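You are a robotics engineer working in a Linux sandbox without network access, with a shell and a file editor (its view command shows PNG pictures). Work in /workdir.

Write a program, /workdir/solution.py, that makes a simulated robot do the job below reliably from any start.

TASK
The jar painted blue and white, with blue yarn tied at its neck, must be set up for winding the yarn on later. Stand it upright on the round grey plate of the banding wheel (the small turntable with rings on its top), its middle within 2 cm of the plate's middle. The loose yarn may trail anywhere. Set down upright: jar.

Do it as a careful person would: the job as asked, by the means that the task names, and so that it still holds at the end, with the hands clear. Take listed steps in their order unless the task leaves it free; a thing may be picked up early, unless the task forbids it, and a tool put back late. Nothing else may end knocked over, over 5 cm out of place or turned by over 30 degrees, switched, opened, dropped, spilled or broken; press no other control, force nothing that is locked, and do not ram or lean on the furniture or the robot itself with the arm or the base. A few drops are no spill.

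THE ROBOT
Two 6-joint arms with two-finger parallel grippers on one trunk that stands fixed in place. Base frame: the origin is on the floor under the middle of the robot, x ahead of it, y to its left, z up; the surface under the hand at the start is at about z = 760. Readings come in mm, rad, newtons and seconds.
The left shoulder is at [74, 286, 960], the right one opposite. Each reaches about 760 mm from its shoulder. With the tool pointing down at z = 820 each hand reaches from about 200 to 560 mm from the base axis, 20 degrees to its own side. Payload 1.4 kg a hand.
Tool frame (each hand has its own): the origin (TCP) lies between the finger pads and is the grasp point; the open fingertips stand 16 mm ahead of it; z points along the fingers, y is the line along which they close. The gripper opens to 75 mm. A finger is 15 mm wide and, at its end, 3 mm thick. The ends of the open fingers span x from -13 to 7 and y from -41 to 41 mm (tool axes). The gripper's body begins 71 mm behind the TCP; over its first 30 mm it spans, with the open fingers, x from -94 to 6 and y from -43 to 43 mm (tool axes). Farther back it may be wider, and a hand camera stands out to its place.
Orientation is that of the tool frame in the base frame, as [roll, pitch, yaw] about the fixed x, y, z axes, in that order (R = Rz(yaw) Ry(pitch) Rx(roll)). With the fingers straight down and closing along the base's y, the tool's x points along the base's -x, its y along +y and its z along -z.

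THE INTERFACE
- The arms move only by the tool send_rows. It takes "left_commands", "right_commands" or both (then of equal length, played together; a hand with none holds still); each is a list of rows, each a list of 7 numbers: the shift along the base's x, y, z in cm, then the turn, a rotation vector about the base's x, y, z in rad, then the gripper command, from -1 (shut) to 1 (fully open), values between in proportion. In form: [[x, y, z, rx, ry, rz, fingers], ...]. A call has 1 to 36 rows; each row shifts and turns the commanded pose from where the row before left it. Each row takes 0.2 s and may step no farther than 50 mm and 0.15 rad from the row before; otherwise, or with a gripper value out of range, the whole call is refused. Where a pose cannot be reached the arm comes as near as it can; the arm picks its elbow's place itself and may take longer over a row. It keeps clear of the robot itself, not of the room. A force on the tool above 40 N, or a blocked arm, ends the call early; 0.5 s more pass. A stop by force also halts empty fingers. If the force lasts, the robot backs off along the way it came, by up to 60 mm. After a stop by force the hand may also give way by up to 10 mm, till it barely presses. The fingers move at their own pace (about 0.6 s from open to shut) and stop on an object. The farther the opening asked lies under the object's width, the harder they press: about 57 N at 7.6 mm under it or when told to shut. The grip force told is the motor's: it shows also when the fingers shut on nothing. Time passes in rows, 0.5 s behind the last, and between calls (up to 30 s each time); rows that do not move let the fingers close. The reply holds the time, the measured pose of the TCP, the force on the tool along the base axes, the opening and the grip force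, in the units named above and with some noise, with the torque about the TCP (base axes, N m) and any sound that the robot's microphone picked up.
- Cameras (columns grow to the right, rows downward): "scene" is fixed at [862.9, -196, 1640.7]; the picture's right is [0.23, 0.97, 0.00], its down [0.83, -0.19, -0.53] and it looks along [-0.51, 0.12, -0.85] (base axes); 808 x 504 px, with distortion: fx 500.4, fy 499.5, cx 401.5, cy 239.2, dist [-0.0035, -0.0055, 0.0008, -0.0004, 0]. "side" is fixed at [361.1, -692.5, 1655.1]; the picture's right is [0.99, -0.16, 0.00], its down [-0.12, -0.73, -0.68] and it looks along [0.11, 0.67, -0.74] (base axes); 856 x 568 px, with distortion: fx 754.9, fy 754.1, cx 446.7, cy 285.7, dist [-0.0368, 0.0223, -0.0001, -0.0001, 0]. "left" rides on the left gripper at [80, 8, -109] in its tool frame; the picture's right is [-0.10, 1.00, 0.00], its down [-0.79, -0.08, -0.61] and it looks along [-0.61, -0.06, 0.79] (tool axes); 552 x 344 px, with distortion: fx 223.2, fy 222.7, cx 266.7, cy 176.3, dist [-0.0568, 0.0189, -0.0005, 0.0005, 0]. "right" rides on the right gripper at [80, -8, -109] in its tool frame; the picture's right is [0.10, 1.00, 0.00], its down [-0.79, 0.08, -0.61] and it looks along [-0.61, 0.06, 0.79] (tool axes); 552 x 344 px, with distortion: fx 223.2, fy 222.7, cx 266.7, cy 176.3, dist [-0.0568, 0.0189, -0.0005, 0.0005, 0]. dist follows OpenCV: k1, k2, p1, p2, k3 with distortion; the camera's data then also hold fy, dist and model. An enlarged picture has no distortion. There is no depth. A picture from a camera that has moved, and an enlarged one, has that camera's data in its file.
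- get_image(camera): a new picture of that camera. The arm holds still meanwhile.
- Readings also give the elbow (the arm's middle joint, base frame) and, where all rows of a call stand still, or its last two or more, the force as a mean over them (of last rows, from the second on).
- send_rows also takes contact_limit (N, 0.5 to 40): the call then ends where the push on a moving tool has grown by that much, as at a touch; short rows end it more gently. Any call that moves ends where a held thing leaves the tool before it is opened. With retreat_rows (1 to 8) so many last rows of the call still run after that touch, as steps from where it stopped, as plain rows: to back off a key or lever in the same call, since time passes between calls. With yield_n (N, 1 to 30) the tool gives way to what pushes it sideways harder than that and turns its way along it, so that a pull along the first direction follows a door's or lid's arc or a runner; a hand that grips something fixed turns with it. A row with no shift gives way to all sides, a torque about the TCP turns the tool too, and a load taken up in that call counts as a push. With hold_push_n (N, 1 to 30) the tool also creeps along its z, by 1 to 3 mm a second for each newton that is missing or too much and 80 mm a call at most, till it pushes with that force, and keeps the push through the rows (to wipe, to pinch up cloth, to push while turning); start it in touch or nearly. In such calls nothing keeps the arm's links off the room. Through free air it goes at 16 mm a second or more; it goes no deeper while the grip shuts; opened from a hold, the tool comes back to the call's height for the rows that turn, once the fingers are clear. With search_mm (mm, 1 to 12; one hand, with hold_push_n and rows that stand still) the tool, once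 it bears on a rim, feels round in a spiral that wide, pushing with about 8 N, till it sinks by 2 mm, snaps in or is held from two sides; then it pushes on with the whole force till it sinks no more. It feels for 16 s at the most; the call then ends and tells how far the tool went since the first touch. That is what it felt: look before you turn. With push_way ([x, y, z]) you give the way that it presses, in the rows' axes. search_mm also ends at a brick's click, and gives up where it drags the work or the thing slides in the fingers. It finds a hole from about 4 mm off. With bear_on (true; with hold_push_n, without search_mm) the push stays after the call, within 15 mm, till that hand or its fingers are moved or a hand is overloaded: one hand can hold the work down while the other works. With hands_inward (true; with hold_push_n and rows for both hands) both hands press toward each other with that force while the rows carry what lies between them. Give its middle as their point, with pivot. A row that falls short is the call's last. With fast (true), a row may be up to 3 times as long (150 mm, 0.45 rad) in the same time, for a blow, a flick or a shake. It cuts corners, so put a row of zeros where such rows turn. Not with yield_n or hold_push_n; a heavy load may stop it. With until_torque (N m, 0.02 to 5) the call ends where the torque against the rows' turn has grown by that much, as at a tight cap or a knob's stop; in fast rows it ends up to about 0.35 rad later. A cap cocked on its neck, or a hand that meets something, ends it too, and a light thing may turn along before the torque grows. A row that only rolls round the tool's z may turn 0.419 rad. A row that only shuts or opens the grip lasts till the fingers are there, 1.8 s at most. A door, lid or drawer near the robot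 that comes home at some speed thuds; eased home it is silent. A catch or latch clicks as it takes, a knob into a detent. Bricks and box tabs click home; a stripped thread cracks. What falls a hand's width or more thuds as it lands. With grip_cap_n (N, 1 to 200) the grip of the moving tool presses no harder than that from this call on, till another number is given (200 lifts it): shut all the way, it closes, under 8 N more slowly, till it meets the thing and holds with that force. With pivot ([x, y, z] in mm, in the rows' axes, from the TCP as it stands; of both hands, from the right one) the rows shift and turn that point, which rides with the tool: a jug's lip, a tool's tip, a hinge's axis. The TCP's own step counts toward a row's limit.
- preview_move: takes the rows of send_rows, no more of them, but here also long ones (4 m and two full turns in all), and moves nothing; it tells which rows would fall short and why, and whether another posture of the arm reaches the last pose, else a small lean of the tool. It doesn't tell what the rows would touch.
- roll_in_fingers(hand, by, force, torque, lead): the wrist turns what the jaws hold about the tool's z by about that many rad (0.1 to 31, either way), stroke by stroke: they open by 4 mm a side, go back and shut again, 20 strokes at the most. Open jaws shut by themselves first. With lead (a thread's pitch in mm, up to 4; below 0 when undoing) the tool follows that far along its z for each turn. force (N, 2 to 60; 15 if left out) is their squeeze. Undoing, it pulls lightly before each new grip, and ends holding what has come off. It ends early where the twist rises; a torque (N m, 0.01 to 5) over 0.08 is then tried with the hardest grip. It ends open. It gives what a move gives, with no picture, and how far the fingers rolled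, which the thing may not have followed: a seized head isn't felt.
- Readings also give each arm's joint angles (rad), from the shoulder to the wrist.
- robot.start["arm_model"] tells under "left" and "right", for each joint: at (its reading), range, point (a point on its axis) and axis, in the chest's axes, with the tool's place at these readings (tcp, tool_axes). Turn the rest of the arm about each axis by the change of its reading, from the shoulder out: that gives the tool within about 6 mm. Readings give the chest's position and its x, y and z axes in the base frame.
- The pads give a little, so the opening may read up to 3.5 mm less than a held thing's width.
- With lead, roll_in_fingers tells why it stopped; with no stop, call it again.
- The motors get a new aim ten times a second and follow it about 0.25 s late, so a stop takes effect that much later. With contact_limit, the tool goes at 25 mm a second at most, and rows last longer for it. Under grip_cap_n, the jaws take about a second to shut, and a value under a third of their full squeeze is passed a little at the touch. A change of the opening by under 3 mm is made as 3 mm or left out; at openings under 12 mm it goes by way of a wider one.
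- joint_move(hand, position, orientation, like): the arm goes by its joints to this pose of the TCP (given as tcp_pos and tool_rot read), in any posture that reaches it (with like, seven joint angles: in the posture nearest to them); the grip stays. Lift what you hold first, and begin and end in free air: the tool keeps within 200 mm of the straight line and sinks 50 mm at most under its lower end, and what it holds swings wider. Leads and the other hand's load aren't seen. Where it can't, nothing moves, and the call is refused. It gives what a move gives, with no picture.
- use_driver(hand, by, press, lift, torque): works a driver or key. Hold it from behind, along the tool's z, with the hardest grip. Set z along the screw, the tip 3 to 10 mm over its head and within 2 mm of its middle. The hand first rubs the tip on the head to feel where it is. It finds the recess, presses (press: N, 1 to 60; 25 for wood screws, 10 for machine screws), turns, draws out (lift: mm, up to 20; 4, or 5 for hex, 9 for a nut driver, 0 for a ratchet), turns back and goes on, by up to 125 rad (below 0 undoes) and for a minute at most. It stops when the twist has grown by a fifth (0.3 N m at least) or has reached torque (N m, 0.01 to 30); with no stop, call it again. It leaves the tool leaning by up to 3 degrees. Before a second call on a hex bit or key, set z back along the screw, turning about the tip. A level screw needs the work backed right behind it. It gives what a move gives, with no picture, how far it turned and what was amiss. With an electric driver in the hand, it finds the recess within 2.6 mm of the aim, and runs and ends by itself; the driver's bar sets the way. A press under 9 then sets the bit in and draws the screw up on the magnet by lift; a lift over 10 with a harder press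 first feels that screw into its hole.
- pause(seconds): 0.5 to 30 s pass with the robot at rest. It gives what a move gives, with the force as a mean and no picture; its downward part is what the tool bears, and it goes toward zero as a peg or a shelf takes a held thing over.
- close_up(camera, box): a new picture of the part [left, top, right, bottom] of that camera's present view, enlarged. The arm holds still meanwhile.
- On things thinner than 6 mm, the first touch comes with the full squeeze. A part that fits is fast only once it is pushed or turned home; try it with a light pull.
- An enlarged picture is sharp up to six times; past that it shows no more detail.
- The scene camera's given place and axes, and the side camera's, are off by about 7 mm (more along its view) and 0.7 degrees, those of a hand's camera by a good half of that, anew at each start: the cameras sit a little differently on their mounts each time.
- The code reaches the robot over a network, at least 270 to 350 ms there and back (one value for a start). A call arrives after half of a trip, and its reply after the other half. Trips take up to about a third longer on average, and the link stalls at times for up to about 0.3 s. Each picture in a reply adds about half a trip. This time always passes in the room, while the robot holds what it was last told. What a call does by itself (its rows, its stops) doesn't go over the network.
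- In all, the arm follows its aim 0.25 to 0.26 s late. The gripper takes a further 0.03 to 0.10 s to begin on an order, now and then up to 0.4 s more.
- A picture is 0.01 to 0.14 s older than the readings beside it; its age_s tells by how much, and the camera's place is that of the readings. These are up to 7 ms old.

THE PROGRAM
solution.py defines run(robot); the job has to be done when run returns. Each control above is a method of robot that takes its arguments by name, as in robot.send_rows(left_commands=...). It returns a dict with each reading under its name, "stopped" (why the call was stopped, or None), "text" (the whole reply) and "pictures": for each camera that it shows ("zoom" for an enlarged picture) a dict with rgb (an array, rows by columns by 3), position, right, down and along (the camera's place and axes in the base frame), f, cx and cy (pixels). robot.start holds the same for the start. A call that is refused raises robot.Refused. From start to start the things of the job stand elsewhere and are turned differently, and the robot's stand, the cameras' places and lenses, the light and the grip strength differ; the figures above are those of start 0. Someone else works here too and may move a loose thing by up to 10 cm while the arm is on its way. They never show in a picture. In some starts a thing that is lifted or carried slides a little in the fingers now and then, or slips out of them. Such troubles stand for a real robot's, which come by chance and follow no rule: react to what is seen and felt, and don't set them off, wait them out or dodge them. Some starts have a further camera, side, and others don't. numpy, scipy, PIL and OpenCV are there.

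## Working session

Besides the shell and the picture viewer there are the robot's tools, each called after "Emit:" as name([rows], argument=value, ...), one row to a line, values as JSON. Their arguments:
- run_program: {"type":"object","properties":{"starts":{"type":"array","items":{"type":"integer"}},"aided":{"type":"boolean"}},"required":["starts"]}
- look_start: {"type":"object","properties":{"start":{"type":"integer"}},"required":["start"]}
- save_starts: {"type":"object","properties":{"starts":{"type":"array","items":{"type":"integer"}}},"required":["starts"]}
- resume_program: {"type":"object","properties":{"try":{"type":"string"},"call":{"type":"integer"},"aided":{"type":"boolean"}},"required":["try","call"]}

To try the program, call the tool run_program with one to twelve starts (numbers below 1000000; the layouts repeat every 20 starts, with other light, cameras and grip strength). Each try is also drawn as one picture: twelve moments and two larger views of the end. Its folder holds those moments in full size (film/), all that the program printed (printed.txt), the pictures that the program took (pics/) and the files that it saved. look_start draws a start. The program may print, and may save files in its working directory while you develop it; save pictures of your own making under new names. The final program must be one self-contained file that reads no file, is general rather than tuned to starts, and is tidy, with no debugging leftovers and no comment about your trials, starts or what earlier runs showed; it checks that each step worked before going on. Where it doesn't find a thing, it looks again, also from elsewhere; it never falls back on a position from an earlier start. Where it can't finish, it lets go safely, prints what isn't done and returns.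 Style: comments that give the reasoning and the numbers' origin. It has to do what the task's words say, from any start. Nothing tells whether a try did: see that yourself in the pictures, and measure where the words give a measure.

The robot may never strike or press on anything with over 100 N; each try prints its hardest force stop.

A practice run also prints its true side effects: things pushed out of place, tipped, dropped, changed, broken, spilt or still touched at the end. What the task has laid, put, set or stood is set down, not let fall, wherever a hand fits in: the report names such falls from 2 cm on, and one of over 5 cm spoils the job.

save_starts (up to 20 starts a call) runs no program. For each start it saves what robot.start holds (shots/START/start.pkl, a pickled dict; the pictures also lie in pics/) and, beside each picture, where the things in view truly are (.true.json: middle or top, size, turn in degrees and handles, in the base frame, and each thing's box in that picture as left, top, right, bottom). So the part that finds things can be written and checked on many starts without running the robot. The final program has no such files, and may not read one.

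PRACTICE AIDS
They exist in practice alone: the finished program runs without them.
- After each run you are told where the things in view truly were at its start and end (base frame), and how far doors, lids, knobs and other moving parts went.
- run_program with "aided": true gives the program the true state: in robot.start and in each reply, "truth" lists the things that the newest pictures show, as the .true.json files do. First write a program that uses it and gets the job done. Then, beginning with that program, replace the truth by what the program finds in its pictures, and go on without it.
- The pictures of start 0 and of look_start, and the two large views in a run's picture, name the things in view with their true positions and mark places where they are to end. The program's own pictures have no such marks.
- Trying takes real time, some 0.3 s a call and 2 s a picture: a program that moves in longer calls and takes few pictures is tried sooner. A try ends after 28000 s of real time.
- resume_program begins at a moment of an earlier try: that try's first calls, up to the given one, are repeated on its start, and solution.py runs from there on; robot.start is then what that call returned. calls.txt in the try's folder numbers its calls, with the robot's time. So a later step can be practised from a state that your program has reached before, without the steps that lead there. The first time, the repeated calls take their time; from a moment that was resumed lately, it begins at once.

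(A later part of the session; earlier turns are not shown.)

Emit:
run_program(starts=[1,6,34,45,150016])

```text
start 1: the program ran to its end; ended at 249 s after 147 calls; force stops 0; side effects: none; picture: runs/024_start1/film.png
truly, at the start (base frame, mm): leaf-patterned jar middle [763.0, -89.0, 827.0], turned 55.0 degrees; banding wheel top [516.0, 191.0, 820.0], turned -135.0 degrees; glue gun switch middle [326.0, -508.0, 854.0], slid to 0.0 (shut 0.0, open 13.0); hot-melt rod in the glue gun middle [355.0, -558.0, 856.0], slid to 0.0 (shut 0.0, open 46.0); glue gun middle [323.0, -504.0, 808.0], turned 120.0 degrees; glue gun trigger middle [328.0, -511.0, 793.0], turned to -0.0 degrees (shut 0.0, open 22.0); wooden star middle [214.0, -379.0, 762.0], turned -110.0 degrees; pearl flower middle [339.0, -361.0, 762.0], turned 103.0 degrees; wooden heart middle [176.0, -410.0, 762.0], turned -85.0 degrees; wooden heart middle [247.0, -339.0, 762.0], turned -135.0 degrees; pearl flower middle [325.0, -347.0, 762.0], turned 18.0 degrees; pearl flower middle [310.0, -333.0, 762.0], turned -67.0 degrees; pearl flower middle [351.0, -349.0, 762.0], turned 86.0 degrees; glitter foam strip middle [390.0, -418.0, 761.0], turned -132.0 degrees; pearl flower middle [337.0, -334.0, 762.0], turned 1.0 degrees; pearl flower middle [323.0, -320.0, 762.0], turned -84.0 degrees
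truly, at the end (base frame, mm): leaf-patterned jar middle [518.0, 195.0, 888.0], turned 49.0 degrees; banding wheel top [516.0, 191.0, 820.0], turned -138.0 degrees; glue gun switch middle [326.0, -508.0, 854.0], slid to 0.0 (shut 0.0, open 13.0); hot-melt rod in the glue gun middle [355.0, -558.0, 856.0], slid to 0.0 (shut 0.0, open 46.0); glue gun middle [323.0, -504.0, 808.0], turned 120.0 degrees; glue gun trigger middle [328.0, -511.0, 793.0], turned to -0.0 degrees (shut 0.0, open 22.0); wooden heart middle [176.0, -410.0, 762.0], turned -85.0 degrees; wooden star middle [214.0, -379.0, 762.0], turned -110.0 degrees; wooden star middle [145.0, -450.0, 762.0], turned -60.0 degrees; wooden heart middle [247.0, -339.0, 762.0], turned -135.0 degrees; pearl flower middle [339.0, -361.0, 762.0], turned 103.0 degrees; pearl flower middle [325.0, -347.0, 762.0], turned 18.0 degrees; pearl flower middle [310.0, -333.0, 762.0], turned -67.0 degrees; glitter foam strip middle [390.0, -418.0, 761.0], turned -132.0 degrees; pearl flower middle [351.0, -349.0, 762.0], turned 86.0 degrees; pearl flower middle [337.0, -334.0, 762.0], turned 1.0 degrees
truly, parts that move: glue gun switch slides from 0 (shut) to 13 (open) mm: 0 at the start, 0 to 0 on the way, 0 at the end; hot-melt rod in the glue gun slides from 0 (shut) to 46 (open) mm: 0 at the start, 0 to 0 on the way, 0 at the end; glue gun trigger turns from 0 (shut) to 22 (open) degrees: -0 at the start, -0 to -0 on the way, -0 at the end; yellow tea light button slides from 0 (shut) to 2 (open) mm: -0 at the start, -0 to -0 on the way, -0 at the end; white tea light button slides from 0 (shut) to 2 (open) mm: -0 at the start, -0 to -0 on the way, -0 at the end; pink tea light button slides from 0 (shut) to 2 (open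) mm: -0 at the start, -0 to -0 on the way, -0 at the end; banding wheel head turns from 0 (shut) to 360 (open) degrees: -0 at the start, -3.6 to -0 on the way, -3.1 at the end
Done: the jar stands 4 mm from the plate's middle.

start 6: the program ran to its end; ended at 139 s after 90 calls; force stops 0; side effects: none; picture: runs/024_start6/film.png
truly, at the start (base frame, mm): leaf-patterned jar middle [672.0, 13.0, 827.0], turned 16.0 degrees; banding wheel top [481.0, 85.0, 820.0], turned -135.0 degrees; banding wheel head middle [481.0, 85.0, 814.0], turned to -0.0 degrees (shut 0.0, open 360.0); banding wheel middle [481.0, 85.0, 781.0], turned -135.0 degrees; pearl flower middle [326.0, -388.0, 762.0], turned -135.0 degrees; pearl flower middle [313.0, -401.0, 762.0], turned -118.0 degrees; length of yarn middle [572.0, -56.0, 768.0]; pearl flower middle [340.0, -402.0, 762.0], turned -50.0 degrees; pearl flower middle [301.0, -414.0, 762.0], turned -101.0 degrees; pearl flower middle [327.0, -415.0, 762.0], turned -33.0 degrees; pearl flower middle [288.0, -426.0, 762.0], turned -84.0 degrees; pearl flower middle [354.0, -416.0, 762.0], turned 35.0 degrees; pearl flower middle [315.0, -428.0, 762.0], turned -16.0 degrees; backing card middle [315.0, -428.0, 760.0], turned -135.0 degrees; pearl flower middle [275.0, -439.0, 762.0], turned -67.0 degrees; pearl flower middle [342.0, -429.0, 762.0], turned 52.0 degrees
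truly, at the end (base frame, mm): leaf-patterned jar middle [483.0, 87.0, 888.0], turned 39.0 degrees; banding wheel top [481.0, 85.0, 820.0], turned -135.0 degrees; glue gun switch middle [291.0, -614.0, 854.0], slid to 0.0 (shut 0.0, open 13.0); glue gun middle [288.0, -610.0, 808.0], turned 120.0 degrees; wooden heart middle [212.0, -445.0, 762.0], turned -135.0 degrees; hot-melt rod in the glue gun middle [319.0, -664.0, 856.0], slid to 0.0 (shut 0.0, open 46.0); pearl flower middle [275.0, -439.0, 762.0], turned -67.0 degrees; pearl flower middle [289.0, -453.0, 762.0], turned 18.0 degrees; pearl flower middle [288.0, -426.0, 762.0], turned -84.0 degrees; wooden star middle [179.0, -485.0, 762.0], turned -110.0 degrees; pearl flower middle [302.0, -441.0, 762.0], turned 1.0 degrees; pearl flower middle [301.0, -414.0, 762.0], turned -101.0 degrees; pearl flower middle [315.0, -428.0, 762.0], turned -16.0 degrees; glue gun trigger middle [292.0, -617.0, 793.0], turned to -0.0 degrees (shut 0.0, open 22.0); backing card middle [315.0, -428.0, 760.0], turned -135.0 degrees; pearl flower middle [313.0, -401.0, 762.0], turned -118.0 degrees
truly, parts that move: banding wheel head turns from 0 (shut) to 360 (open) degrees: -0 at the start, -0 to 0.3 on the way, 0.2 at the end; glue gun switch slides from 0 (shut) to 13 (open) mm: 0 at the start, 0 to 0 on the way, 0 at the end; hot-melt rod in the glue gun slides from 0 (shut) to 46 (open) mm: 0 at the start, 0 to 0 on the way, 0 at the end; glue gun trigger turns from 0 (shut) to 22 (open) degrees: -0 at the start, -0 to -0 on the way, -0 at the end
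Done: the jar stands 2 mm from the plate's middle.

start 34: the program ran to its end; ended at 219 s after 143 calls; force stops 0; side effects: none; picture: runs/024_start34/film.png
truly, at the start (base frame, mm): leaf-patterned jar middle [552.0, -58.0, 827.0], turned 162.0 degrees; banding wheel top [410.0, 14.0, 820.0], turned -135.0 degrees; banding wheel head middle [410.0, 14.0, 814.0], turned to -0.0 degrees (shut 0.0, open 360.0); banding wheel middle [410.0, 14.0, 781.0], turned -135.0 degrees; pearl flower middle [255.0, -459.0, 762.0], turned -135.0 degrees; pearl flower middle [269.0, -473.0, 762.0], turned -50.0 degrees; pearl flower middle [243.0, -472.0, 762.0], turned -118.0 degrees; pearl flower middle [284.0, -487.0, 762.0], turned 35.0 degrees; pearl flower middle [257.0, -486.0, 762.0], turned -33.0 degrees; pearl flower middle [230.0, -484.0, 762.0], turned -101.0 degrees; pearl flower middle [271.0, -500.0, 762.0], turned 52.0 degrees; pearl flower middle [244.0, -498.0, 762.0], turned -16.0 degrees; backing card middle [244.0, -498.0, 760.0], turned -135.0 degrees; pearl flower middle [217.0, -497.0, 762.0], turned -84.0 degrees; pearl flower middle [258.0, -513.0, 762.0], turned 69.0 degrees; pearl flower middle [231.0, -511.0, 762.0], turned 1.0 degrees
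truly, at the end (base frame, mm): leaf-patterned jar middle [410.0, 17.0, 888.0], turned -139.0 degrees; banding wheel top [410.0, 14.0, 820.0], turned -135.0 degrees; pearl flower middle [243.0, -472.0, 762.0], turned -118.0 degrees; pearl flower middle [255.0, -459.0, 762.0], turned -135.0 degrees; pearl flower middle [257.0, -486.0, 762.0], turned -33.0 degrees; pearl flower middle [269.0, -473.0, 762.0], turned -50.0 degrees; pearl flower middle [230.0, -484.0, 762.0], turned -101.0 degrees; pearl flower middle [244.0, -498.0, 762.0], turned -16.0 degrees; pearl flower middle [271.0, -500.0, 762.0], turned 52.0 degrees; pearl flower middle [284.0, -487.0, 762.0], turned 35.0 degrees; pearl flower middle [217.0, -497.0, 762.0], turned -84.0 degrees; backing card middle [244.0, -498.0, 760.0], turned -135.0 degrees; pearl flower middle [258.0, -513.0, 762.0], turned 69.0 degrees; pearl flower middle [231.0, -511.0, 762.0], turned 1.0 degrees; pearl flower middle [245.0, -525.0, 762.0], turned 86.0 degrees; pearl flower middle [204.0, -510.0, 762.0], turned -67.0 degrees
truly, parts that move: banding wheel head turns from 0 (shut) to 360 (open) degrees: -0 at the start, -0 to 0.6 on the way, 0.4 at the end
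Done: the jar stands 4 mm from the plate's middle.

start 45: the program ran to its end; ended at 137 s after 89 calls; force stops 0; side effects: none; picture: runs/024_start45/film.png
truly, at the start (base frame, mm): leaf-patterned jar middle [539.0, -59.0, 827.0], turned 77.0 degrees; banding wheel top [445.0, 50.0, 820.0], turned -135.0 degrees; banding wheel head middle [445.0, 50.0, 814.0], turned to -0.0 degrees (shut 0.0, open 360.0); banding wheel middle [445.0, 50.0, 781.0], turned -135.0 degrees; pearl flower middle [291.0, -424.0, 762.0], turned -135.0 degrees; pearl flower middle [278.0, -436.0, 762.0], turned -118.0 degrees; pearl flower middle [305.0, -438.0, 762.0], turned -50.0 degrees; pearl flower middle [292.0, -450.0, 762.0], turned -33.0 degrees; pearl flower middle [265.0, -449.0, 762.0], turned -101.0 degrees; pearl flower middle [319.0, -452.0, 762.0], turned 35.0 degrees; pearl flower middle [279.0, -463.0, 762.0], turned -16.0 degrees; pearl flower middle [306.0, -465.0, 762.0], turned 52.0 degrees; pearl flower middle [253.0, -462.0, 762.0], turned -84.0 degrees; backing card middle [279.0, -463.0, 760.0], turned -135.0 degrees; length of yarn middle [621.0, -199.0, 767.0]; pearl flower middle [294.0, -477.0, 762.0], turned 69.0 degrees
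truly, at the end (base frame, mm): leaf-patterned jar middle [443.0, 55.0, 888.0], turned 49.0 degrees; banding wheel top [445.0, 50.0, 820.0], turned -135.0 degrees; glue gun switch middle [255.0, -650.0, 854.0], slid to 0.0 (shut 0.0, open 13.0); pearl flower middle [253.0, -462.0, 762.0], turned -84.0 degrees; pearl flower middle [240.0, -474.0, 762.0], turned -67.0 degrees; pearl flower middle [267.0, -476.0, 762.0], turned 1.0 degrees; pearl flower middle [254.0, -489.0, 762.0], turned 18.0 degrees; pearl flower middle [265.0, -449.0, 762.0], turned -101.0 degrees; pearl flower middle [279.0, -463.0, 762.0], turned -16.0 degrees; pearl flower middle [281.0, -490.0, 762.0], turned 86.0 degrees; pearl flower middle [268.0, -503.0, 762.0], turned 103.0 degrees; pearl flower middle [278.0, -436.0, 762.0], turned -118.0 degrees; backing card middle [279.0, -463.0, 760.0], turned -135.0 degrees; pearl flower middle [294.0, -477.0, 762.0], turned 69.0 degrees; pearl flower middle [292.0, -450.0, 762.0], turned -33.0 degrees; pearl flower middle [306.0, -465.0, 762.0], turned 52.0 degrees
truly, parts that move: banding wheel head turns from 0 (shut) to 360 (open) degrees: -0 at the start, -6.1 to 0.2 on the way, 0.2 at the end; glue gun switch slides from 0 (shut) to 13 (open) mm: 0 at the start, 0 to 0 on the way, 0 at the end
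Done: the jar stands 7 mm from the plate's middle.

start 150016: the program ran to its end; ended at 145 s after 92 calls; force stops 0; side effects: none; picture: runs/024_start150016/film.png
truly, at the start (base frame, mm): leaf-patterned jar middle [583.0, -38.0, 829.0], turned -84.0 degrees; banding wheel top [445.0, 49.0, 820.0], turned -135.0 degrees; banding wheel head middle [445.0, 49.0, 814.0], turned to -0.0 degrees (shut 0.0, open 360.0); banding wheel middle [445.0, 49.0, 781.0], turned -135.0 degrees; length of yarn middle [530.0, -132.0, 768.0]; pearl flower middle [291.0, -424.0, 762.0], turned -135.0 degrees; pearl flower middle [278.0, -436.0, 762.0], turned -118.0 degrees; pearl flower middle [305.0, -438.0, 762.0], turned -50.0 degrees; pearl flower middle [265.0, -449.0, 762.0], turned -101.0 degrees; pearl flower middle [292.0, -450.0, 762.0], turned -33.0 degrees; pearl flower middle [319.0, -452.0, 762.0], turned 35.0 degrees
truly, at the end (base frame, mm): leaf-patterned jar middle [450.0, 45.0, 888.0], turned -45.0 degrees; glue gun switch middle [255.0, -650.0, 854.0], slid to 0.0 (shut 0.0, open 13.0); pearl flower middle [240.0, -474.0, 762.0], turned -67.0 degrees; pearl flower middle [252.0, -462.0, 762.0], turned -84.0 degrees; pearl flower middle [254.0, -489.0, 762.0], turned 18.0 degrees; pearl flower middle [267.0, -476.0, 762.0], turned 1.0 degrees; pearl flower middle [265.0, -449.0, 762.0], turned -101.0 degrees; pearl flower middle [268.0, -503.0, 762.0], turned 103.0 degrees; backing card middle [279.0, -463.0, 760.0], turned -135.0 degrees; pearl flower middle [278.0, -436.0, 762.0], turned -118.0 degrees; pearl flower middle [291.0, -424.0, 762.0], turned -135.0 degrees; wooden heart middle [176.0, -480.0, 762.0],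 turned -135.0 degrees; pearl flower middle [319.0, -452.0, 762.0], turned 35.0 degrees; glue gun middle [253.0, -645.0, 808.0], turned 120.0 degrees; wooden star middle [144.0, -521.0, 762.0], turned -110.0 degrees; glitter foam strip middle [319.0, -559.0, 761.0], turned -132.0 degrees
truly, parts that move: banding wheel head turns from 0 (shut) to 360 (open) degrees: -0 at the start, -0 to 3.7 on the way, 2 at the end; glue gun switch slides from 0 (shut) to 13 (open) mm: 0 at the start, 0 to 0 on the way, 0 at the end
Done: the jar stands 5 mm from the plate's middle.
```

```bash
cd /workdir; for d in runs/024_*; do echo $d; grep ' plan \| sink \| look ' $d/trace.txt | awk '{ if ($2=="sink") {gsub(/[\[\]]/," "); printf "%s ", $5} else if ($2=="plan") printf "\n  %s %s %s %s: ", $3,$4,$5,$6; else {$1="";$2=""; gsub(/ +/," "); printf "|%s", $0} }'; echo; done
```

```text
runs/024_start1

  right 130.0 85.0 0.0: | [-3.4 1.5 1.8] 63.4| [-3.2 1.3 1.6] 63.4| None 74.5
  right 105.0 75.0 0.5: 31.7 28.3 22.2 13.6 3.2 -0.6 | [-0.4 -1.7 -1.4] 71.5| [-0.6 -1.6 -0.6] 71.4| [-1.1 -1.7 -1.2] 71.4| [-0.7 -1.7 -0.8] 71.4| [ 1.5 -1.8 -1.3] 70.8| None 75.0
runs/024_start150016

  left 105.0 55.0 -37.8: 38.1 29.1 27.6 16.8 9.3 1.1 | [ 0. -1.7 1.4] 72.7| [-1.5 -2.3 0.8] 72.7| [-1.8 -1.5 0.6] 72.8| [-1.7 -1.7 1.2] 72.7| [-1.5 -1.8 1. ] 72.7| None 75.0
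runs/024_start34

  right 130.0 55.0 -21.2: | [-2. -0.8 1.5] 65.3| [-3.2 -0.5 2.5] 65.3| None 75.1
  right 105.0 55.0 -1.3: 32.5 30. 25.4 16.3 7.8 -2.5 | [-1.1 0.7 -2.5] 71.7| [-0.9 1. -2.8] 71.7| [-0.9 0.6 -2.7] 71.7| [-1.3 0.9 -2.8] 71.7| [-1.6 0.7 -2.7] 71.7| None 75.1
runs/024_start45

  right 105.0 55.0 41.9: 39.2 30. 25. 17.6 9.5 0.6 | [-0.4 -1.5 -0.3] 71.7| [-0.6 -1.9 -0.9] 71.7| [-0.1 -1.9 -1. ] 71.7| [-1. -1.4 -0.9] 71.7| [ 1.1 -2.4 -1.3] 71.4| None 74.9
runs/024_start6

  right 105.0 65.0 -8.1: 31.2 30. 19.8 14.3 5.9 0.1 | [-3.1 -0.2 -1.4] 72.1| [-3.3 -0.3 -1.1] 72.1| [-2.2 -1. -0.8] 72.1| [-3.5 -1.2 -1.3] 72.1| [-3.4 -0.5 -0.8] 72.1| None 74.9
```

```bash
cd /workdir; ls; cat dev/build.sh; wc -l dev/*.py; cat dev/p1.py
```

```text
dev
pics
runs
shots
solution.py
start0
#!/bin/sh
# dev build (default) or final build ("final")
cd /workdir
if [ "$1" = final ]; then cat dev/p1.py dev/p2.py dev/p3.py | grep -v '^ *note(' > solution.py
else cat dev/p1.py dev/p2.py dev/p3.py dev/dbg.py > solution.py; fi
python -m py_compile solution.py && rm -rf __pycache__
    33 dev/base.py
    12 dev/col.py
    70 dev/common.py
    14 dev/crops.py
    45 dev/dbg.py
    72 dev/fitprof.py
    38 dev/jm.py
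    48 dev/kin.py
    18 dev/mont.py
    12 dev/ov.py
   429 dev/p1.py
   429 dev/p1_020.py
   378 dev/p1_old.py
   247 dev/p2.py
   210 dev/p2_020.py
   159 dev/p2_mid.py
   502 dev/p3.py
   441 dev/p3_020.py
   300 dev/p3_mid.py
   255 dev/p3_neck.py
    93 dev/p3x.py
    24 dev/p3y.py
    13 dev/p3z.py
     8 dev/pk.py
    10 dev/showlog.py
    12 dev/summ.py
    19 dev/t1.py
    17 dev/t10.py
    14 dev/t11.py
    21 dev/t12.py
    19 dev/t13.py
    17 dev/t14.py
    35 dev/t15.py
    12 dev/t16.py
     8 dev/t17.py
     7 dev/t2.py
    21 dev/t3.py
     6 dev/t4.py
    22 dev/t5.py
    29 dev/t6.py
    23 dev/t7.py
    16 dev/t8.py
    24 dev/t9.py
    15 dev/tips.py
    46 dev/tips2.py
    11 dev/tn.py
    12 dev/util.py
    29 dev/x1.py
    15 dev/x2.py
    18 dev/x3.py
  4328 total
"""Stand the blue and white jar on the middle of the banding wheel.

The jar's body (81 mm) is wider than the gripper opens, so it is carried by its glass neck, with
the hand leaning forward.  Jar, plate and fingers are found by fitting their known outlines to the
pictures.  Neither the cameras' places nor the arm's readings are exact, so all that has to be
exact is measured within one picture: the neck against the fingers in the hand's camera, and the
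jar's foot against the plate's rings.  Lengths are in mm, angles in rad.
"""
from dataclasses import dataclass, replace
from itertools import product

import cv2
import numpy as np
from scipy.ndimage import map_coordinates, uniform_filter1d
from scipy.optimize import least_squares
from scipy.spatial.transform import Rotation
from scipy.special import expit

UP = np.array([0.0, 0.0, 1.0])
DEG = np.pi / 180
TABLE_Z = 760.0                       # given with the robot

# The jar, measured by fitting outlines to enlarged pictures.  Its cross-section is the rounded
# square |x|^n + |y|^n = a^n, with a and n changing over the height above its foot.
JAR_HEIGHTS = [0, 2, 5, 12, 48, 68, 76, 84, 92, 100, 108, 113, 117, 119.5, 121]
JAR_HALF_WIDTHS = [31, 34, 37, 39.8, 40.3, 39.8, 37.6, 34.7, 32.7, 32.7, 34.5, 35.7, 35.7, 34, 30]
JAR_POWER_HEIGHTS, JAR_POWERS = [60, 90, 118], [3.2, 3.2, 2.3]
PAINT_LINE = 60.0                     # blue below, white above
SHOULDER = 121.0                      # the paint ends here, and the clear neck begins
MOUTH_RADIUS = 26.5                   # of the dark hole in the white shoulder
YARN_HEIGHT, YARN_RADIUS = 125.0, 33.5   # the turns that are tied round the neck
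JAR_TOP = 135.0
# The jar's x axis runs through the flat that the yarn hangs down.  The yarn is too thin to be
# found reliably, but the leaves on the white paint tell the sides apart.
LEAVES_HEADING, LEAVES_SPAN = -80 * DEG, 116 * DEG
NECK_WIDTH = 61.0

# The wheel's plate, measured likewise.
PLATE_HEIGHT = 60.0
PLATE_RADIUS = 84.0
RING_RADII = (25.0, 45.0, 65.0)
TOUCHING = 115.0                      # jar and wheel touch at 124 mm; less what a picture is off

# An open finger's outline in the tool frame, as the hand's camera sees it: the far edge of the
# pad as (z, x) and the edge of its back as (z, y).
PAD_EDGE = np.array([[-26, -33.3], [-16, -27], [-8, -22], [0, -16.9], [6, -11.5], [12, -6.1]])
BACK_EDGE = np.array([[-30, 52.3], [-20, 47.9], [-10, 44.3], [0, 42.6], [10, 40.8], [15, 39.6]])
FINGERTIP = np.array([4.8, 39.0, 16.0])
FULL_OPENING = 75.0


# ---------------------------------------------------------------- geometry and pictures

def unit(v):
    return v / np.linalg.norm(v, axis=-1, keepdims=True)


def turn(vector):
    return Rotation.from_rotvec(vector).as_matrix()


def level(angle):
    """Horizontal unit vectors at these headings."""
    return np.stack([np.cos(angle), np.sin(angle), np.zeros_like(angle)], -1)


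def heading(v):
    return np.arctan2(v[..., 1], v[..., 0])


def flat_distance(a, b):
    return float(np.linalg.norm((a - b)[:2]))


def grid(*axes):
    return np.stack(np.meshgrid(*axes, indexing="ij"), -1).reshape(-1, len(axes))


@dataclass
class Pose:
    """A thing's place (the jar's foot, the plate's top) and axes, with the share of its outline
    that the picture confirmed."""
    at: np.ndarray
    axes: np.ndarray
    support: float = 0.0

    def point(self, height):
        return self.at + height * self.axes[:, 2]

    @property
    def tilt(self):
        return float(np.arccos(np.clip(self.axes[2, 2], -1, 1)))


UNSEEN = Pose(np.zeros(3), np.eye(3))
SURE = 0.4                            # true fits have a support over 0.5, false ones under 0.35


def surest(poses):
    return max(poses, key=lambda pose: pose.support, default=UNSEEN)


class View:
    """A picture that can be asked for its colour at points in space."""

    def __init__(self, picture, shift=0.0):
        self.picture = picture
        self.eye = np.asarray(picture["position"]) + shift
        self.axes = np.array([picture[k] for k in ("right", "down", "along")]).T
        self.rgb = cv2.GaussianBlur(picture["rgb"].astype(np.float32), (0, 0), 0.8)  # the grain

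    def project(self, points):
        p = self.picture
        local = (points - self.eye) @ self.axes
        depth = np.maximum(local[..., 2], 1.0)
        x, y = local[..., 0] / depth, local[..., 1] / depth
        k1, k2, p1, p2, k3 = p.get("dist", np.zeros(5))
        r2 = np.minimum(x * x + y * y, 2.5)      # beyond the corners the polynomial folds back
        radial = 1 + r2 * (k1 + r2 * (k2 + r2 * k3))
        u = x * radial + 2 * p1 * x * y + p2 * (r2 + 2 * x * x)
        v = y * radial + 2 * p2 * x * y + p1 * (r2 + 2 * y * y)
        return np.stack([p["cx"] + p["f"] * u, p["cy"] + p.get("fy", p["f"]) * v], -1)

    def colour(self, points):
        """Red, green and blue at the points; NaN outside the picture."""
        where = np.moveaxis(self.project(points), -1, 0)[::-1]
        return np.stack([map_coordinates(self.rgb[..., c], where, order=1, cval=np.nan)
                         for c in range(3)], -1)

    def pixel_size(self, point):
        return abs((point - self.eye) @ self.axes[:, 2]) / self.picture["f"]


def tones(rgb):
    """Log ratios, which shade and exposure hardly change: blue over green, green over red, and
    log brightness.  The first two are about (0.1, 0.15) on the white paint, (0.15, 0.7) on the
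    blue paint, (-0.5, 0.2) on the cloth and (0, 0) on the plate; casts shift them by 0.07."""
    r, g, b = np.moveaxis(np.log(rgb + 8.0), -1, 0)
    return b - g, g - r, (r + g + b) / 3


def contrast(a, b):
    """How clearly two colours differ, from 0 to 1."""
    return 1 - np.exp(-np.linalg.norm(a - b, axis=-1) / (0.1 * (a + b).mean(-1) + 10))


def mean_seen(values, least=0.3):
    """Mean over the last axis of what lies in the picture; 0 where too little does."""
    seen = np.isfinite(values)
    return np.nansum(values, -1) / np.maximum(seen.sum(-1), 1) * (seen.mean(-1) >= least)


def peaks(places, scores, count, apart):
    """The best places that lie well apart."""
    found = []
    while len(found) < count and len(scores) and scores.max() > 0:
        found.append(places[scores.argmax()])
        scores = np.where(np.linalg.norm(places - found[-1], axis=1) < apart, 0, scores)
    return found


def fit_outline(view, model, start, prior, spread, reaches):
    """Move a model from `start` till its edges lie on the picture's.

    Each edge point is searched across its edge, within a reach that shrinks from round to round.
    What the picture cannot tell is held near the pose `prior`; `spread` is how far (level, in
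    height, in tilt, in turn) the thing may be expected from that.
    """
    at, axes = start.at.copy(), start.axes.copy()
    stiffness = 1 / np.repeat(spread, [2, 1, 2, 1]) ** 2
    support = 0.0
    for reach in reaches:
        points, tangents, outward, kinds = model.edges((view.eye - at) @ axes)
        arms = points @ axes.T
        across = unit(np.cross(tangents @ axes.T, at + arms - view.eye))
        across *= np.sign(np.sum(across * (outward @ axes.T), 1))[:, None]
        step = max(0.25, view.pixel_size(at) / 2, reach / 20)
        half = int(np.ceil(reach / step))
        band = max(3, round(model.band / step)) | 1
        offsets = step * np.arange(-half - 2 * band, half + 2 * band + 1)
        line = view.colour((at + arms)[:, None] + across[:, None] * offsets[:, None])
        seen = np.isfinite(line).all((1, 2))
        if seen.sum() < 0.25 * len(seen):
            return Pose(at, axes)
        line, arms, across, kinds = line[seen], arms[seen], across[seen], kinds[seen]
        smooth = uniform_filter1d(line, band, axis=1)

        def beside(colours, by):
            return colours[:, 2 * band + by:2 * band + by + 2 * half + 1]

        match = model.match(kinds, {k: beside(smooth, k * band) for k in range(-2, 3)},
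                            {k: beside(line, 2 * k) for k in range(-1, 2)})
        found = offsets[2 * band + match.argmax(1)]
        strong = (match.max(1) > 0.25) & (abs(found) < half * step)
        slopes = np.hstack([across, np.cross(arms, across)])
        drift = np.r_[at - prior.at, Rotation.from_matrix(axes @ prior.axes.T).as_rotvec()]
        noise = max(reach / 4, view.pixel_size(at) / 2)
        change = np.zeros(6)
        for scale in (4, 2, 1, 1, 1):
            # Yarn and leaves give false edges: a point counts less the farther it is off.
            # Neighbours share their errors, so about five points count as one measurement.
            miss = found - slopes @ change
            weight = strong / (1 + (miss / (scale * noise)) ** 2) ** 2 / (5 * noise ** 2)
            change = np.linalg.solve((slopes.T * weight) @ slopes + np.diag(stiffness),
                                     (slopes.T * weight) @ found - stiffness * drift)
        at, axes = at + change[:3], turn(change[3:]) @ axes
        close = abs(found - slopes @ change) < max(0.8, view.pixel_size(at))
        support = (strong & close).sum() / max(len(found), 0.5 * len(seen))
    return Pose(at, axes, float(support))


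# ---------------------------------------------------------------- the jar

class Jar:
    WHITE, BLUE, PAINT, MOUTH, YARN = range(5)
    band = 1.5                        # the colours on both sides of an edge are means over this

    @staticmethod
    def radius(height, angle):
        n = np.interp(height, JAR_POWER_HEIGHTS, JAR_POWERS)
        return (np.interp(height, JAR_HEIGHTS, JAR_HALF_WIDTHS)
                / (abs(np.cos(angle)) ** n + abs(np.sin(angle)) ** n) ** (1 / n))

    def surface(self, height, angle):
        return self.radius(height, angle)[..., None] * level(angle) + height[..., None] * UP

    def __init__(self):
        heights = np.r_[0, 1, 2, 3.5, np.arange(5, 117, 2.5), 117, 118.5, 120, SHOULDER]
        height, angle = np.meshgrid(heights, np.linspace(0, 2 * np.pi, 97), indexing="ij")
        self.mesh = self.surface(height, angle)
        self.normals = unit(np.cross(np.gradient(self.mesh, axis=1),
                                     np.gradient(self.mesh, axis=0)))
        self.normals[0], self.normals[-1] = -UP, UP

    def hidden(self, points, eye, along):
        """Whether the sight line through each point meets the jar at these distances."""
        p = points[:, None] + unit(eye - points)[:, None] * along[:, None]
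        within = np.hypot(p[..., 0], p[..., 1]) < self.radius(p[..., 2], heading(p)) - 0.5
        return (within & (p[..., 2] > 0.5) & (p[..., 2] < SHOULDER - 0.5)).any(1)

    def edges(self, eye):
        """Points, tangents, outward directions and kinds of the edges that show from `eye`."""
        facing = np.sum((eye - self.mesh) * self.normals, -1)
        both = np.concatenate([self.mesh, self.normals], -1)
        grazed = []
        for a, b in ((np.s_[:, :-1], np.s_[:, 1:]), (np.s_[:-1], np.s_[1:])):
            flips = facing[a] * facing[b] < 0
            share = (facing[a][flips] / (facing[a][flips] - facing[b][flips]))[:, None]
            grazed.append((1 - share) * both[a][flips] + share * both[b][flips])
        rim, normals = np.hsplit(np.concatenate(grazed), 2)
        # Through the neck and its yarn the shoulder's far edge doesn't show clearly.
        keep = ~self.hidden(rim, eye, np.arange(-130, 131, 6.0))
        keep &= (rim[:, 2] < SHOULDER - 4) | (eye[2] < SHOULDER)
        rim, normals = rim[keep], normals[keep]

        angle = np.linspace(0, 2 * np.pi, 96, endpoint=False)
        paint = self.surface(np.full_like(angle, PAINT_LINE), angle)
        along_paint = np.roll(paint, -1, 0) - np.roll(paint, 1, 0)
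        shown = np.sum(unit(np.cross(along_paint, UP)) * unit(eye - paint), 1) > 0.12
        paint, along_paint = paint[shown], along_paint[shown]

        # The mouth shows as a dark ellipse only from above.
        radial = level(angle[::2] if unit(eye - SHOULDER * UP)[2] > 0.15 else angle[:0])
        mouth = MOUTH_RADIUS * radial + (SHOULDER - 0.5) * UP

        # Of the yarn round the neck, only the near side is seen without glass before it.
        near = level(heading(eye) + np.linspace(-60, 60, 25) * DEG)
        yarn = YARN_RADIUS * near + YARN_HEIGHT * UP
        return (np.concatenate([rim, paint, mouth, yarn]),
                np.concatenate([np.cross(normals, eye - rim), along_paint,
                                np.cross(UP, radial), np.cross(UP, near)]),
                np.concatenate([normals, np.tile(UP, (len(paint), 1)), radial,
                                np.tile(UP, (len(yarn), 1))]),
                np.r_[np.where(rim[:, 2] > PAINT_LINE, self.WHITE, self.BLUE),
                      np.repeat([self.PAINT, self.MOUTH, self.YARN],
                                [len(paint), len(mouth), len(yarn)])])

    def match(self, kinds, broad, fine):
        """How well each place on the search lines looks like its kind of edge.  The broad colours
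        choose the edge, the fine change between them places it; -1 is inside and 1 outside."""
        blue_in, teal_in, light_in = tones(broad[-1])
        blue_out, teal_out, light_out = tones(broad[1])
        sharp = contrast(fine[-1], fine[1])
        # The jar is bluer than all that lies behind it, even a grey wall.
        outline = (expit((blue_in + 0.02) / 0.03) * expit((blue_in - blue_out - 0.03) / 0.02)
                   * expit((0.1 - blue_out) / 0.03) * sharp)
        # Yarn that hangs beside the jar lies between its two paints in tone.
        white = outline * expit((0.32 - teal_in) / 0.03)
        blue = outline * expit((teal_in - 0.48) / 0.04)
        paint = (expit((teal_in - teal_out - 0.2) / 0.04) * expit(blue_out / 0.03)
                 * expit((light_out - light_in) / 0.05) * sharp)
        mouth = (expit((light_out - light_in - 0.1) / 0.05) * expit((blue_out + 0.03) / 0.03)
                 * expit((blue_in + 0.1) / 0.03) * sharp)
        blue_on, teal_on, _ = tones(broad[0])
        ridge = teal_on - (tones(broad[-2])[1] + tones(broad[2])[1]) / 2
        yarn = np.tanh(ridge / 0.2) * expit((blue_on - 0.08) / 0.03) * expit((0.6 - teal_on) / 0.04)
        return np.choose(kinds[:, None], [white, blue, paint, mouth, yarn])

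    @staticmethod
    def likeness(view, feet):
        """For a jar standing at each place: is there blue paint below, bluish white above, a
        darker mouth, and no more jar to its sides?"""
        toward = heading(view.eye - feet)[:, None]

        def sample(radius, heights, angles):
            height, angle = grid(heights, angles).T
            return tones(view.colour(feet[:, None] + radius * level(toward + angle * DEG)
                                     + height[:, None] * UP))

        blue, teal, _ = sample(40, [15, 32, 50], [-50, -25, 0, 25, 50])
        foot = expit((teal - 0.35) / 0.06) * expit(blue / 0.04) * expit((0.42 - blue) / 0.04)
        blue, teal, light = sample(35, [72, 86, 100, 114], [-60, -30, 0, 30, 60])
        body = expit((blue - 0.01) / 0.03) * expit((0.4 - teal) / 0.08)
        blue, _, dark = sample(12, [SHOULDER], [0, 90, 180, 270])
        mouth = expit((blue + 0.05) / 0.04) * expit((mean_seen(light)[:, None] - dark) / 0.15)
        blue, teal, _ = sample(56, [15, 45, 80, 115], [-90, 90])
        beside = 1 - expit((blue - 0.03) / 0.03) * expit((teal - 0.08) / 0.04)
        return ((mean_seen(foot) + 0.15) * mean_seen(body) * (mean_seen(mouth) + 0.5)
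                * (mean_seen(beside) + 0.2))

    def leaves(self, view, jar):
        """How much better the painted leaves fit this pose, or its half turn, than the two
        quarter turns that have the same outline."""
        rows = (self.mesh[:, 0, 2] > 66) & (self.mesh[:, 0, 2] < 102)
        points, eye = self.mesh[rows], (view.eye - jar.at) @ jar.axes
        light = tones(view.colour(jar.at + points @ jar.axes.T))[2]
        shown = np.isfinite(light) & (np.sum(unit(eye - points) * self.normals[rows], -1) > 0.2)
        shown[shown] = ~self.hidden(points[shown], eye, np.arange(6, 60, 6))
        white = np.where(shown, light, 0).max(0)
        # Leaves cover about a third of their zone; shade darkens the white by up to 0.35.
        dark = expit((white - light - 0.45) / 0.07)[shown] - 0.12
        angle = heading(points[shown]) - LEAVES_HEADING
        fits = [dark @ (np.cos(angle - k * np.pi / 2) > np.cos(LEAVES_SPAN / 2)) for k in range(4)]
        return max(fits[::2]) - max(fits[1::2])

    def find(self, view, feet, spread, tries=3):
        """The best fit of a standing jar near any of these places."""
        blue, _, _ = tones(view.colour(feet + 90 * UP))
        likely = feet[blue > -0.1]
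        yaws = turn(np.outer([0, 30, 60], UP) * DEG)          # the body repeats every 90 degrees

        def fit(foot, axes):
            prior = Pose(np.r_[foot[:2], np.median(feet[:, 2])], axes)
            return fit_outline(view, self, Pose(foot, axes), prior, (*spread, 1.0),
                               (20, 14, 10, 7, 5, 4, 3, 3))

        places = peaks(likely, self.likeness(view, likely), tries, 50)
        best = surest(fit(foot, axes) for foot in places for axes in yaws)
        if 0.1 < best.support < 0.65:
            # Where little of the jar is in view, the fit may have caught on a neighbouring edge.
            around = best.at + 15 * level(np.arange(6) * np.pi / 3)
            best = surest([best, *(fit(foot, yaws[k % 3]) for k, foot in enumerate(around))])
        return best


# ---------------------------------------------------------------- the plate

class Plate:
    RING, RIM = range(2)
    band = 1.5

    def edges(self, _):
        radial = level(np.linspace(0, 2 * np.pi, 60, endpoint=False))
        radii = np.repeat([*RING_RADII, PLATE_RADIUS], len(radial))
        radial = np.tile(radial, (len(RING_RADII) + 1, 1))
        return (radii[:, None] * radial, np.cross(UP, radial), radial,
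                np.where(radii < PLATE_RADIUS, self.RING, self.RIM))

    @staticmethod
    def grey(rgb):
        """The metal mirrors the lamps, so it may be anything from mid grey to pure white."""
        blue, teal, light = tones(rgb)
        return (expit((0.17 - abs(blue)) / 0.025) * expit((0.15 - abs(teal)) / 0.025)
                * expit((light - 4.2) / 0.1))

    def match(self, kinds, broad, fine):
        inside, outside = broad[-1], broad[1]
        darker = np.minimum(inside.mean(-1), outside.mean(-1)) / (fine[0].mean(-1) + 1) - 1
        ring = np.tanh(darker / 0.06) * self.grey(inside) * self.grey(outside)
        rim = self.grey(inside) * contrast(fine[-1], fine[1]) * contrast(inside, outside)
        return np.choose(kinds[:, None], [ring, rim])

    def likeness(self, view, tops):
        """For a plate at each place: is it grey within its rim, and different beyond?"""
        radial = level(np.linspace(0, 2 * np.pi, 20, endpoint=False))
        within, inner, outer = (view.colour(tops[:, None] + radius * radial)
                                for radius in (55, PLATE_RADIUS - 8, PLATE_RADIUS + 8))
        return mean_seen(self.grey(within) * self.grey(inner) * contrast(inner, outer), 0.5)

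    def find(self, view, tops, spread, tries=3):
        """The best fit of the plate near any of these places."""
        cross = 55 * level(np.arange(4) * np.pi / 2)
        likely = tops[mean_seen(self.grey(view.colour(tops[:, None] + cross))) > 0.3]

        def fit(top):
            prior = Pose(np.r_[top[:2], np.median(tops[:, 2])], np.eye(3))
            return fit_outline(view, self, Pose(top, np.eye(3)), prior, (*spread, 1.0),
                               (9, 7, 5, 4, 3))

        return surest(map(fit, peaks(likely, self.likeness(view, likely), tries, 40)))


JAR, PLATE = Jar(), Plate()


# ---------------------------------------------------------------- the hand camera's mount

def mount_error(view, tcp, axes):
    """How far the hand's camera sits from its given place, in tool axes, and how clear the fit is.

    The error is some 4 mm, too much for a neck that is 14 mm high.  The open fingers are always
    in view, so their outline is shifted till it parts dark finger from lighter ground best.
    """
    def finger_edge(grow):
        z = np.linspace(-22, 11, 14)
        pad = np.c_[np.interp(z, *PAD_EDGE.T), np.full_like(z, FULL_OPENING / 2 - grow), z]
        back = np.c_[np.full_like(z, 6.0), np.interp(z, *BACK_EDGE.T) + grow, z]
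        tip = FINGERTIP + grow * np.array([0.6, 0, 0.8]) + np.outer([-0.5, 0, 0.5], [0, 1, 0])
        one = np.concatenate([pad, back, tip])
        return np.concatenate([one, one * [1, -1, 1]])

    error, clarity = np.zeros(3), 0.0
    for step in (1.5, 0.6, 0.2):
        errors = error + step * grid(*[np.arange(-8, 9)] * 3)
        inner, outer = (view.colour(tcp + (finger_edge(grow) - errors[:, None]) @ axes.T)[..., 1]
                        for grow in np.array([-1, 1]) * max(step, 0.7))
        scores = mean_seen(np.tanh(4 * (outer - inner) / (outer + inner + 10)))
        error, clarity = errors[scores.argmax()], scores.max()
    return error, float(clarity)
```

```bash
cd /workdir; cat dev/p2.py
```

```text
# ---------------------------------------------------------------- the arms

class Setback(Exception):
    """A step did not work; the job goes on from a fresh look."""


class Stuck(Exception):
    """The job can't go on."""


def tool_axes(toward, lean, up=UP):
    """Fingers that point along a heading, `lean` off straight down, and close level."""
    y = unit(np.cross(up, level(toward)))
    z = np.sin(lean) * np.cross(y, up) - np.cos(lean) * up
    return np.column_stack([np.cross(y, z), y, z])


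class Arm:
    def __init__(self, robot, name):
        self.robot, self.name = robot, name
        self.reading = robot.start
        self.grip = 1.0
        model = robot.start["arm_model"][name]
        chest, origin = np.array(robot.start["chest axes"]), robot.start["chest position"]
        moving = np.diff(model["range"])[:, 0] > 0
        self.rest, self.range = np.array(model["at"])[moving], np.array(model["range"])[moving]
        self.joint_points = np.array(model["point"])[moving] @ chest + origin
        self.joint_axes = unit(np.array(model["axis"])[moving] @ chest)
        self.rest_tcp = model["tcp"] @ chest + origin
        self.rest_axes = (model["tool_axes"] @ chest).T
        self.base = self.joint_points[0]

    @property
    def tcp(self):
        return np.array(self.reading[self.name + "_tcp_pos"])

    @property
    def axes(self):
        return Rotation.from_euler("xyz", self.reading[self.name + "_tool_rot"]).as_matrix()

    @property
    def width(self):
        return self.reading[self.name + "_width"]

    def toward(self, point):
        return heading(point - self.base)

    def posture(self, tcp, axes):
        """The joint angles that come nearest to a pose, and by how much they miss it."""
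        def miss(joints):
            at, turned = self.rest_tcp, self.rest_axes
            turns = turn(self.joint_axes * (joints - self.rest)[:, None])
            for point, rotation in zip(self.joint_points[::-1], turns[::-1]):
                at, turned = point + rotation @ (at - point), rotation @ turned
            return np.r_[at - tcp, 200 * Rotation.from_matrix(turned @ axes.T).as_rotvec()]

        low, high = self.range[:, 0] + 0.05, self.range[:, 1] - 0.05
        fit = least_squares(miss, np.clip(self.rest, low + 0.1, high - 0.1), bounds=(low, high),
                            ftol=1e-3, max_nfev=30)
        return fit.x, np.linalg.norm(fit.fun)

    def reaches(self, tcp, axes, spare):
        """Whether the joints can take this pose, even if it lay `spare` farther out."""
        return self.posture(tcp + spare * level(self.toward(tcp)), axes)[1] < 0.5

    def send(self, rows):
        """Play rows of shift (mm) and turn; any stop is a setback."""
        commands = [[*np.divide(row[:3], 10), *row[3:], self.grip] for row in rows]
        try:
            self.reading = self.robot.send_rows(
                **{self.name + "_commands": np.array(commands, float).tolist()})
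        except self.robot.Refused as refusal:
            raise Setback(f"the {self.name} arm's move was refused: {refusal}") from refusal
        if self.reading["stopped"]:
            raise Setback(f"the {self.name} arm stopped: {self.reading['stopped']}")

    def move(self, tcp, axes=None, pace=30.0):
        """Add to the command what the hand lacks of a pose, along a straight line, easing in and
        out; `pace` is the longest row.  Near full stretch a short way takes a long turn of the
        elbow, and the arm swings on unless that stays under 0.05 rad a row."""
        axes = self.axes if axes is None else axes
        step = np.r_[tcp - self.tcp, Rotation.from_matrix(axes @ self.axes.T).as_rotvec()]
        bending = abs(self.posture(tcp, axes)[0] - self.posture(self.tcp, self.axes)[0]).max()
        need = max(np.linalg.norm(step[:3]) / pace, 300 * np.linalg.norm(step[3:]) / pace,
                   bending / 0.05)
        count = int(np.clip(np.ceil(need * np.pi / 2), 1, 35))
        shares = -np.diff(np.cos(np.linspace(0, np.pi, count + 1))) / 2
        self.send([*np.outer(shares, step), np.zeros(6)])

    def set_grip(self, grip):
        self.grip = grip
        self.send([np.zeros(6)] * 3)


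# ---------------------------------------------------------------- the cameras

TABLE = grid(np.arange(200, 1000, 6.0), np.arange(-600, 600, 6.0), [TABLE_Z])
JAR_BOX = grid([-55, 55], [-55, 55], [-10, JAR_TOP + 10])
PLATE_BOX = grid([-95, 95], [-95, 95], [0])


@dataclass
class Sight:
    """What one camera shows from one place."""
    view: View
    jar: Pose
    plate: Pose

    @property
    def support(self):
        return min(self.jar.support, self.plate.support)


def around(place, span):
    steps = np.arange(-span, span + 1, 5.0)
    return place + grid(steps, steps, [0])


def enlarge(robot, name, view, points):
    """A new, enlarged picture of what shows these points in `view`; None if too little does."""
    where, size = view.project(points), view.rgb.shape[1::-1]
    low, high = np.clip(where.min(0), 0, size), np.clip(where.max(0), 0, size)
    if min(high - low) < 20:
        return None
    try:
        reply = robot.close_up(camera=name, box=[int(edge) for edge in (*low, *high)])
    except robot.Refused:
        return None
    return View(reply["pictures"]["zoom"], view.eye - view.picture["position"])


class HandCamera:
    """What it sees is placed by the arm's readings, and so shares their errors: aiming the hand
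    at such a place brings the fingers to the thing itself."""

    def __init__(self, arm):
        self.arm = arm
        self.mount, self.clarity = np.zeros(3), 0.0
        self.close = None
        self.last = arm.robot.start["pictures"][arm.name], arm.tcp, arm.axes

    def whole(self):
        arm = self.arm
        picture = arm.robot.get_image(camera=arm.name)["pictures"][arm.name]
        if arm.width > FULL_OPENING - 1:
            mount, clarity = mount_error(View(picture), arm.tcp, arm.axes)
            if clarity > self.clarity:
                self.mount, self.clarity = mount, clarity
        return View(picture, arm.axes @ self.mount)

    def enlarged(self, points):
        arm, (picture, tcp, axes) = self.arm, self.last
        since = arm.axes @ axes.T
        now = {key: since @ picture[key] for key in ("right", "down", "along")}
        now["position"] = arm.tcp + since @ (picture["position"] - tcp)
        return enlarge(arm.robot, arm.name, View(picture | now, arm.axes @ self.mount), points)

    @staticmethod
    def search(model, view, places):
        """A thing anywhere among these places.  The readings may put it 30 mm too high or low."""
        places = np.concatenate([places + rise * UP for rise in (-30, -15, 0, 15, 30)])
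        return model.find(view, places, (50, 20, 4 * DEG))

    def survey(self, place):
        """The standing jar and the plate, within 250 mm of a place on the table."""
        view, places = self.whole(), around(place, 250)
        plate = self.search(PLATE, view, places + PLATE_HEIGHT * UP)
        jars = [self.search(JAR, view, places)]
        if plate.support > SURE:
            jars.append(self.search(JAR, view, around(plate.at, 70)))
        return Sight(view, surest(jars), plate)

    def track(self, jar):
        """The jar close to where it is expected, or None."""
        across = np.outer([-65, 65], self.arm.axes[:, 1])
        box = np.concatenate([jar.point(height) + across for height in (-10, JAR_TOP + 15)])
        self.close = self.enlarged(box)
        if self.close is None:
            return None

        def fit(offset):
            return fit_outline(self.close, JAR, Pose(jar.at + offset, jar.axes), jar,
                               (15, 15, 1.5 * DEG, 5 * DEG), (14, 10, 7, 5, 4, 3, 2))

        best = fit(0)
        if best.support < 0.55:
            best = surest([best, *map(fit, np.concatenate([10 * np.eye(3), -10 * np.eye(3)]))])
        note('track', best, best.point(SHOULDER) - jar.point(SHOULDER))
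        # From close by, fingers and raised leaves hide much of the outline.  So a weaker fit will
        # do if it lies as expected: one that has nothing to hold on to wanders off.
        steady = np.linalg.norm(best.point(SHOULDER) - jar.point(SHOULDER)) < 7
        return best if best.support > (0.75 * SURE if steady else SURE) else None


class FixedCamera:
    """Its given place is some 7 mm and 0.7 degrees off.  That shifts all that it sees alike, so
    the way from the jar to the plate is still exact."""

    def __init__(self, robot, name):
        self.robot, self.name = robot, name
        self.view = self.close = None
        self.plate = UNSEEN

    def look(self):
        """Take a picture, and tell whether it shows the plate.  Glare washes the rings out of
        the whole picture, but less so out of an enlarged one."""
        self.view = View(self.robot.get_image(camera=self.name)["pictures"][self.name])
        rough = PLATE.find(self.view, TABLE + PLATE_HEIGHT * UP, (50, 7, DEG))
        for guess in (rough, self.plate):
            close = guess.support > 0.1 and self.enlarged(guess.at + PLATE_BOX)
            if not close:
                continue
            plate = PLATE.find(close, around(guess.at, 20), (30, 7, DEG), 1)
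            note('plate', self.name, rough, plate)
            # Behind hand and jar little may show of it, but enough to tell that it hasn't moved.
            if plate.support > SURE / 2 and flat_distance(plate.at, self.plate.at) < 6:
                self.plate = surest([self.plate, plate])
                return True
            if plate.support > SURE:
                self.plate = plate
                return True
        return False

    def enlarged(self, points):
        self.close = enlarge(self.robot, self.name, self.view, points)
        return self.close

    def jar_near(self, foot, span):
        """The jar within `span` of a place, from an enlarged picture."""
        close = self.enlarged(foot + JAR_BOX * [1 + span / 80, 1 + span / 80, 1])
        return JAR.find(close, around(foot, span), (30, 4, 4 * DEG), 2) if close else UNSEEN

    def survey(self):
        """The standing jar and the plate."""
        seen = self.look()
        plate = self.plate if seen else UNSEEN
        jar = JAR.find(self.view, TABLE, (50, 7, DEG))
        # Taken to stand on the table, a jar on the plate would seem to stand within the wheel.
        if jar.support > SURE / 2 and flat_distance(jar.at, plate.at) > TOUCHING:
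            jar = self.jar_near(jar.at, 15)
            if jar.support > SURE:
                return Sight(self.close, jar, plate)
        jar = self.jar_near(plate.at, 70) if seen else UNSEEN
        within = flat_distance(jar.at, plate.at) < PLATE_RADIUS
        return Sight(self.close, jar if within else UNSEEN, plate)
```

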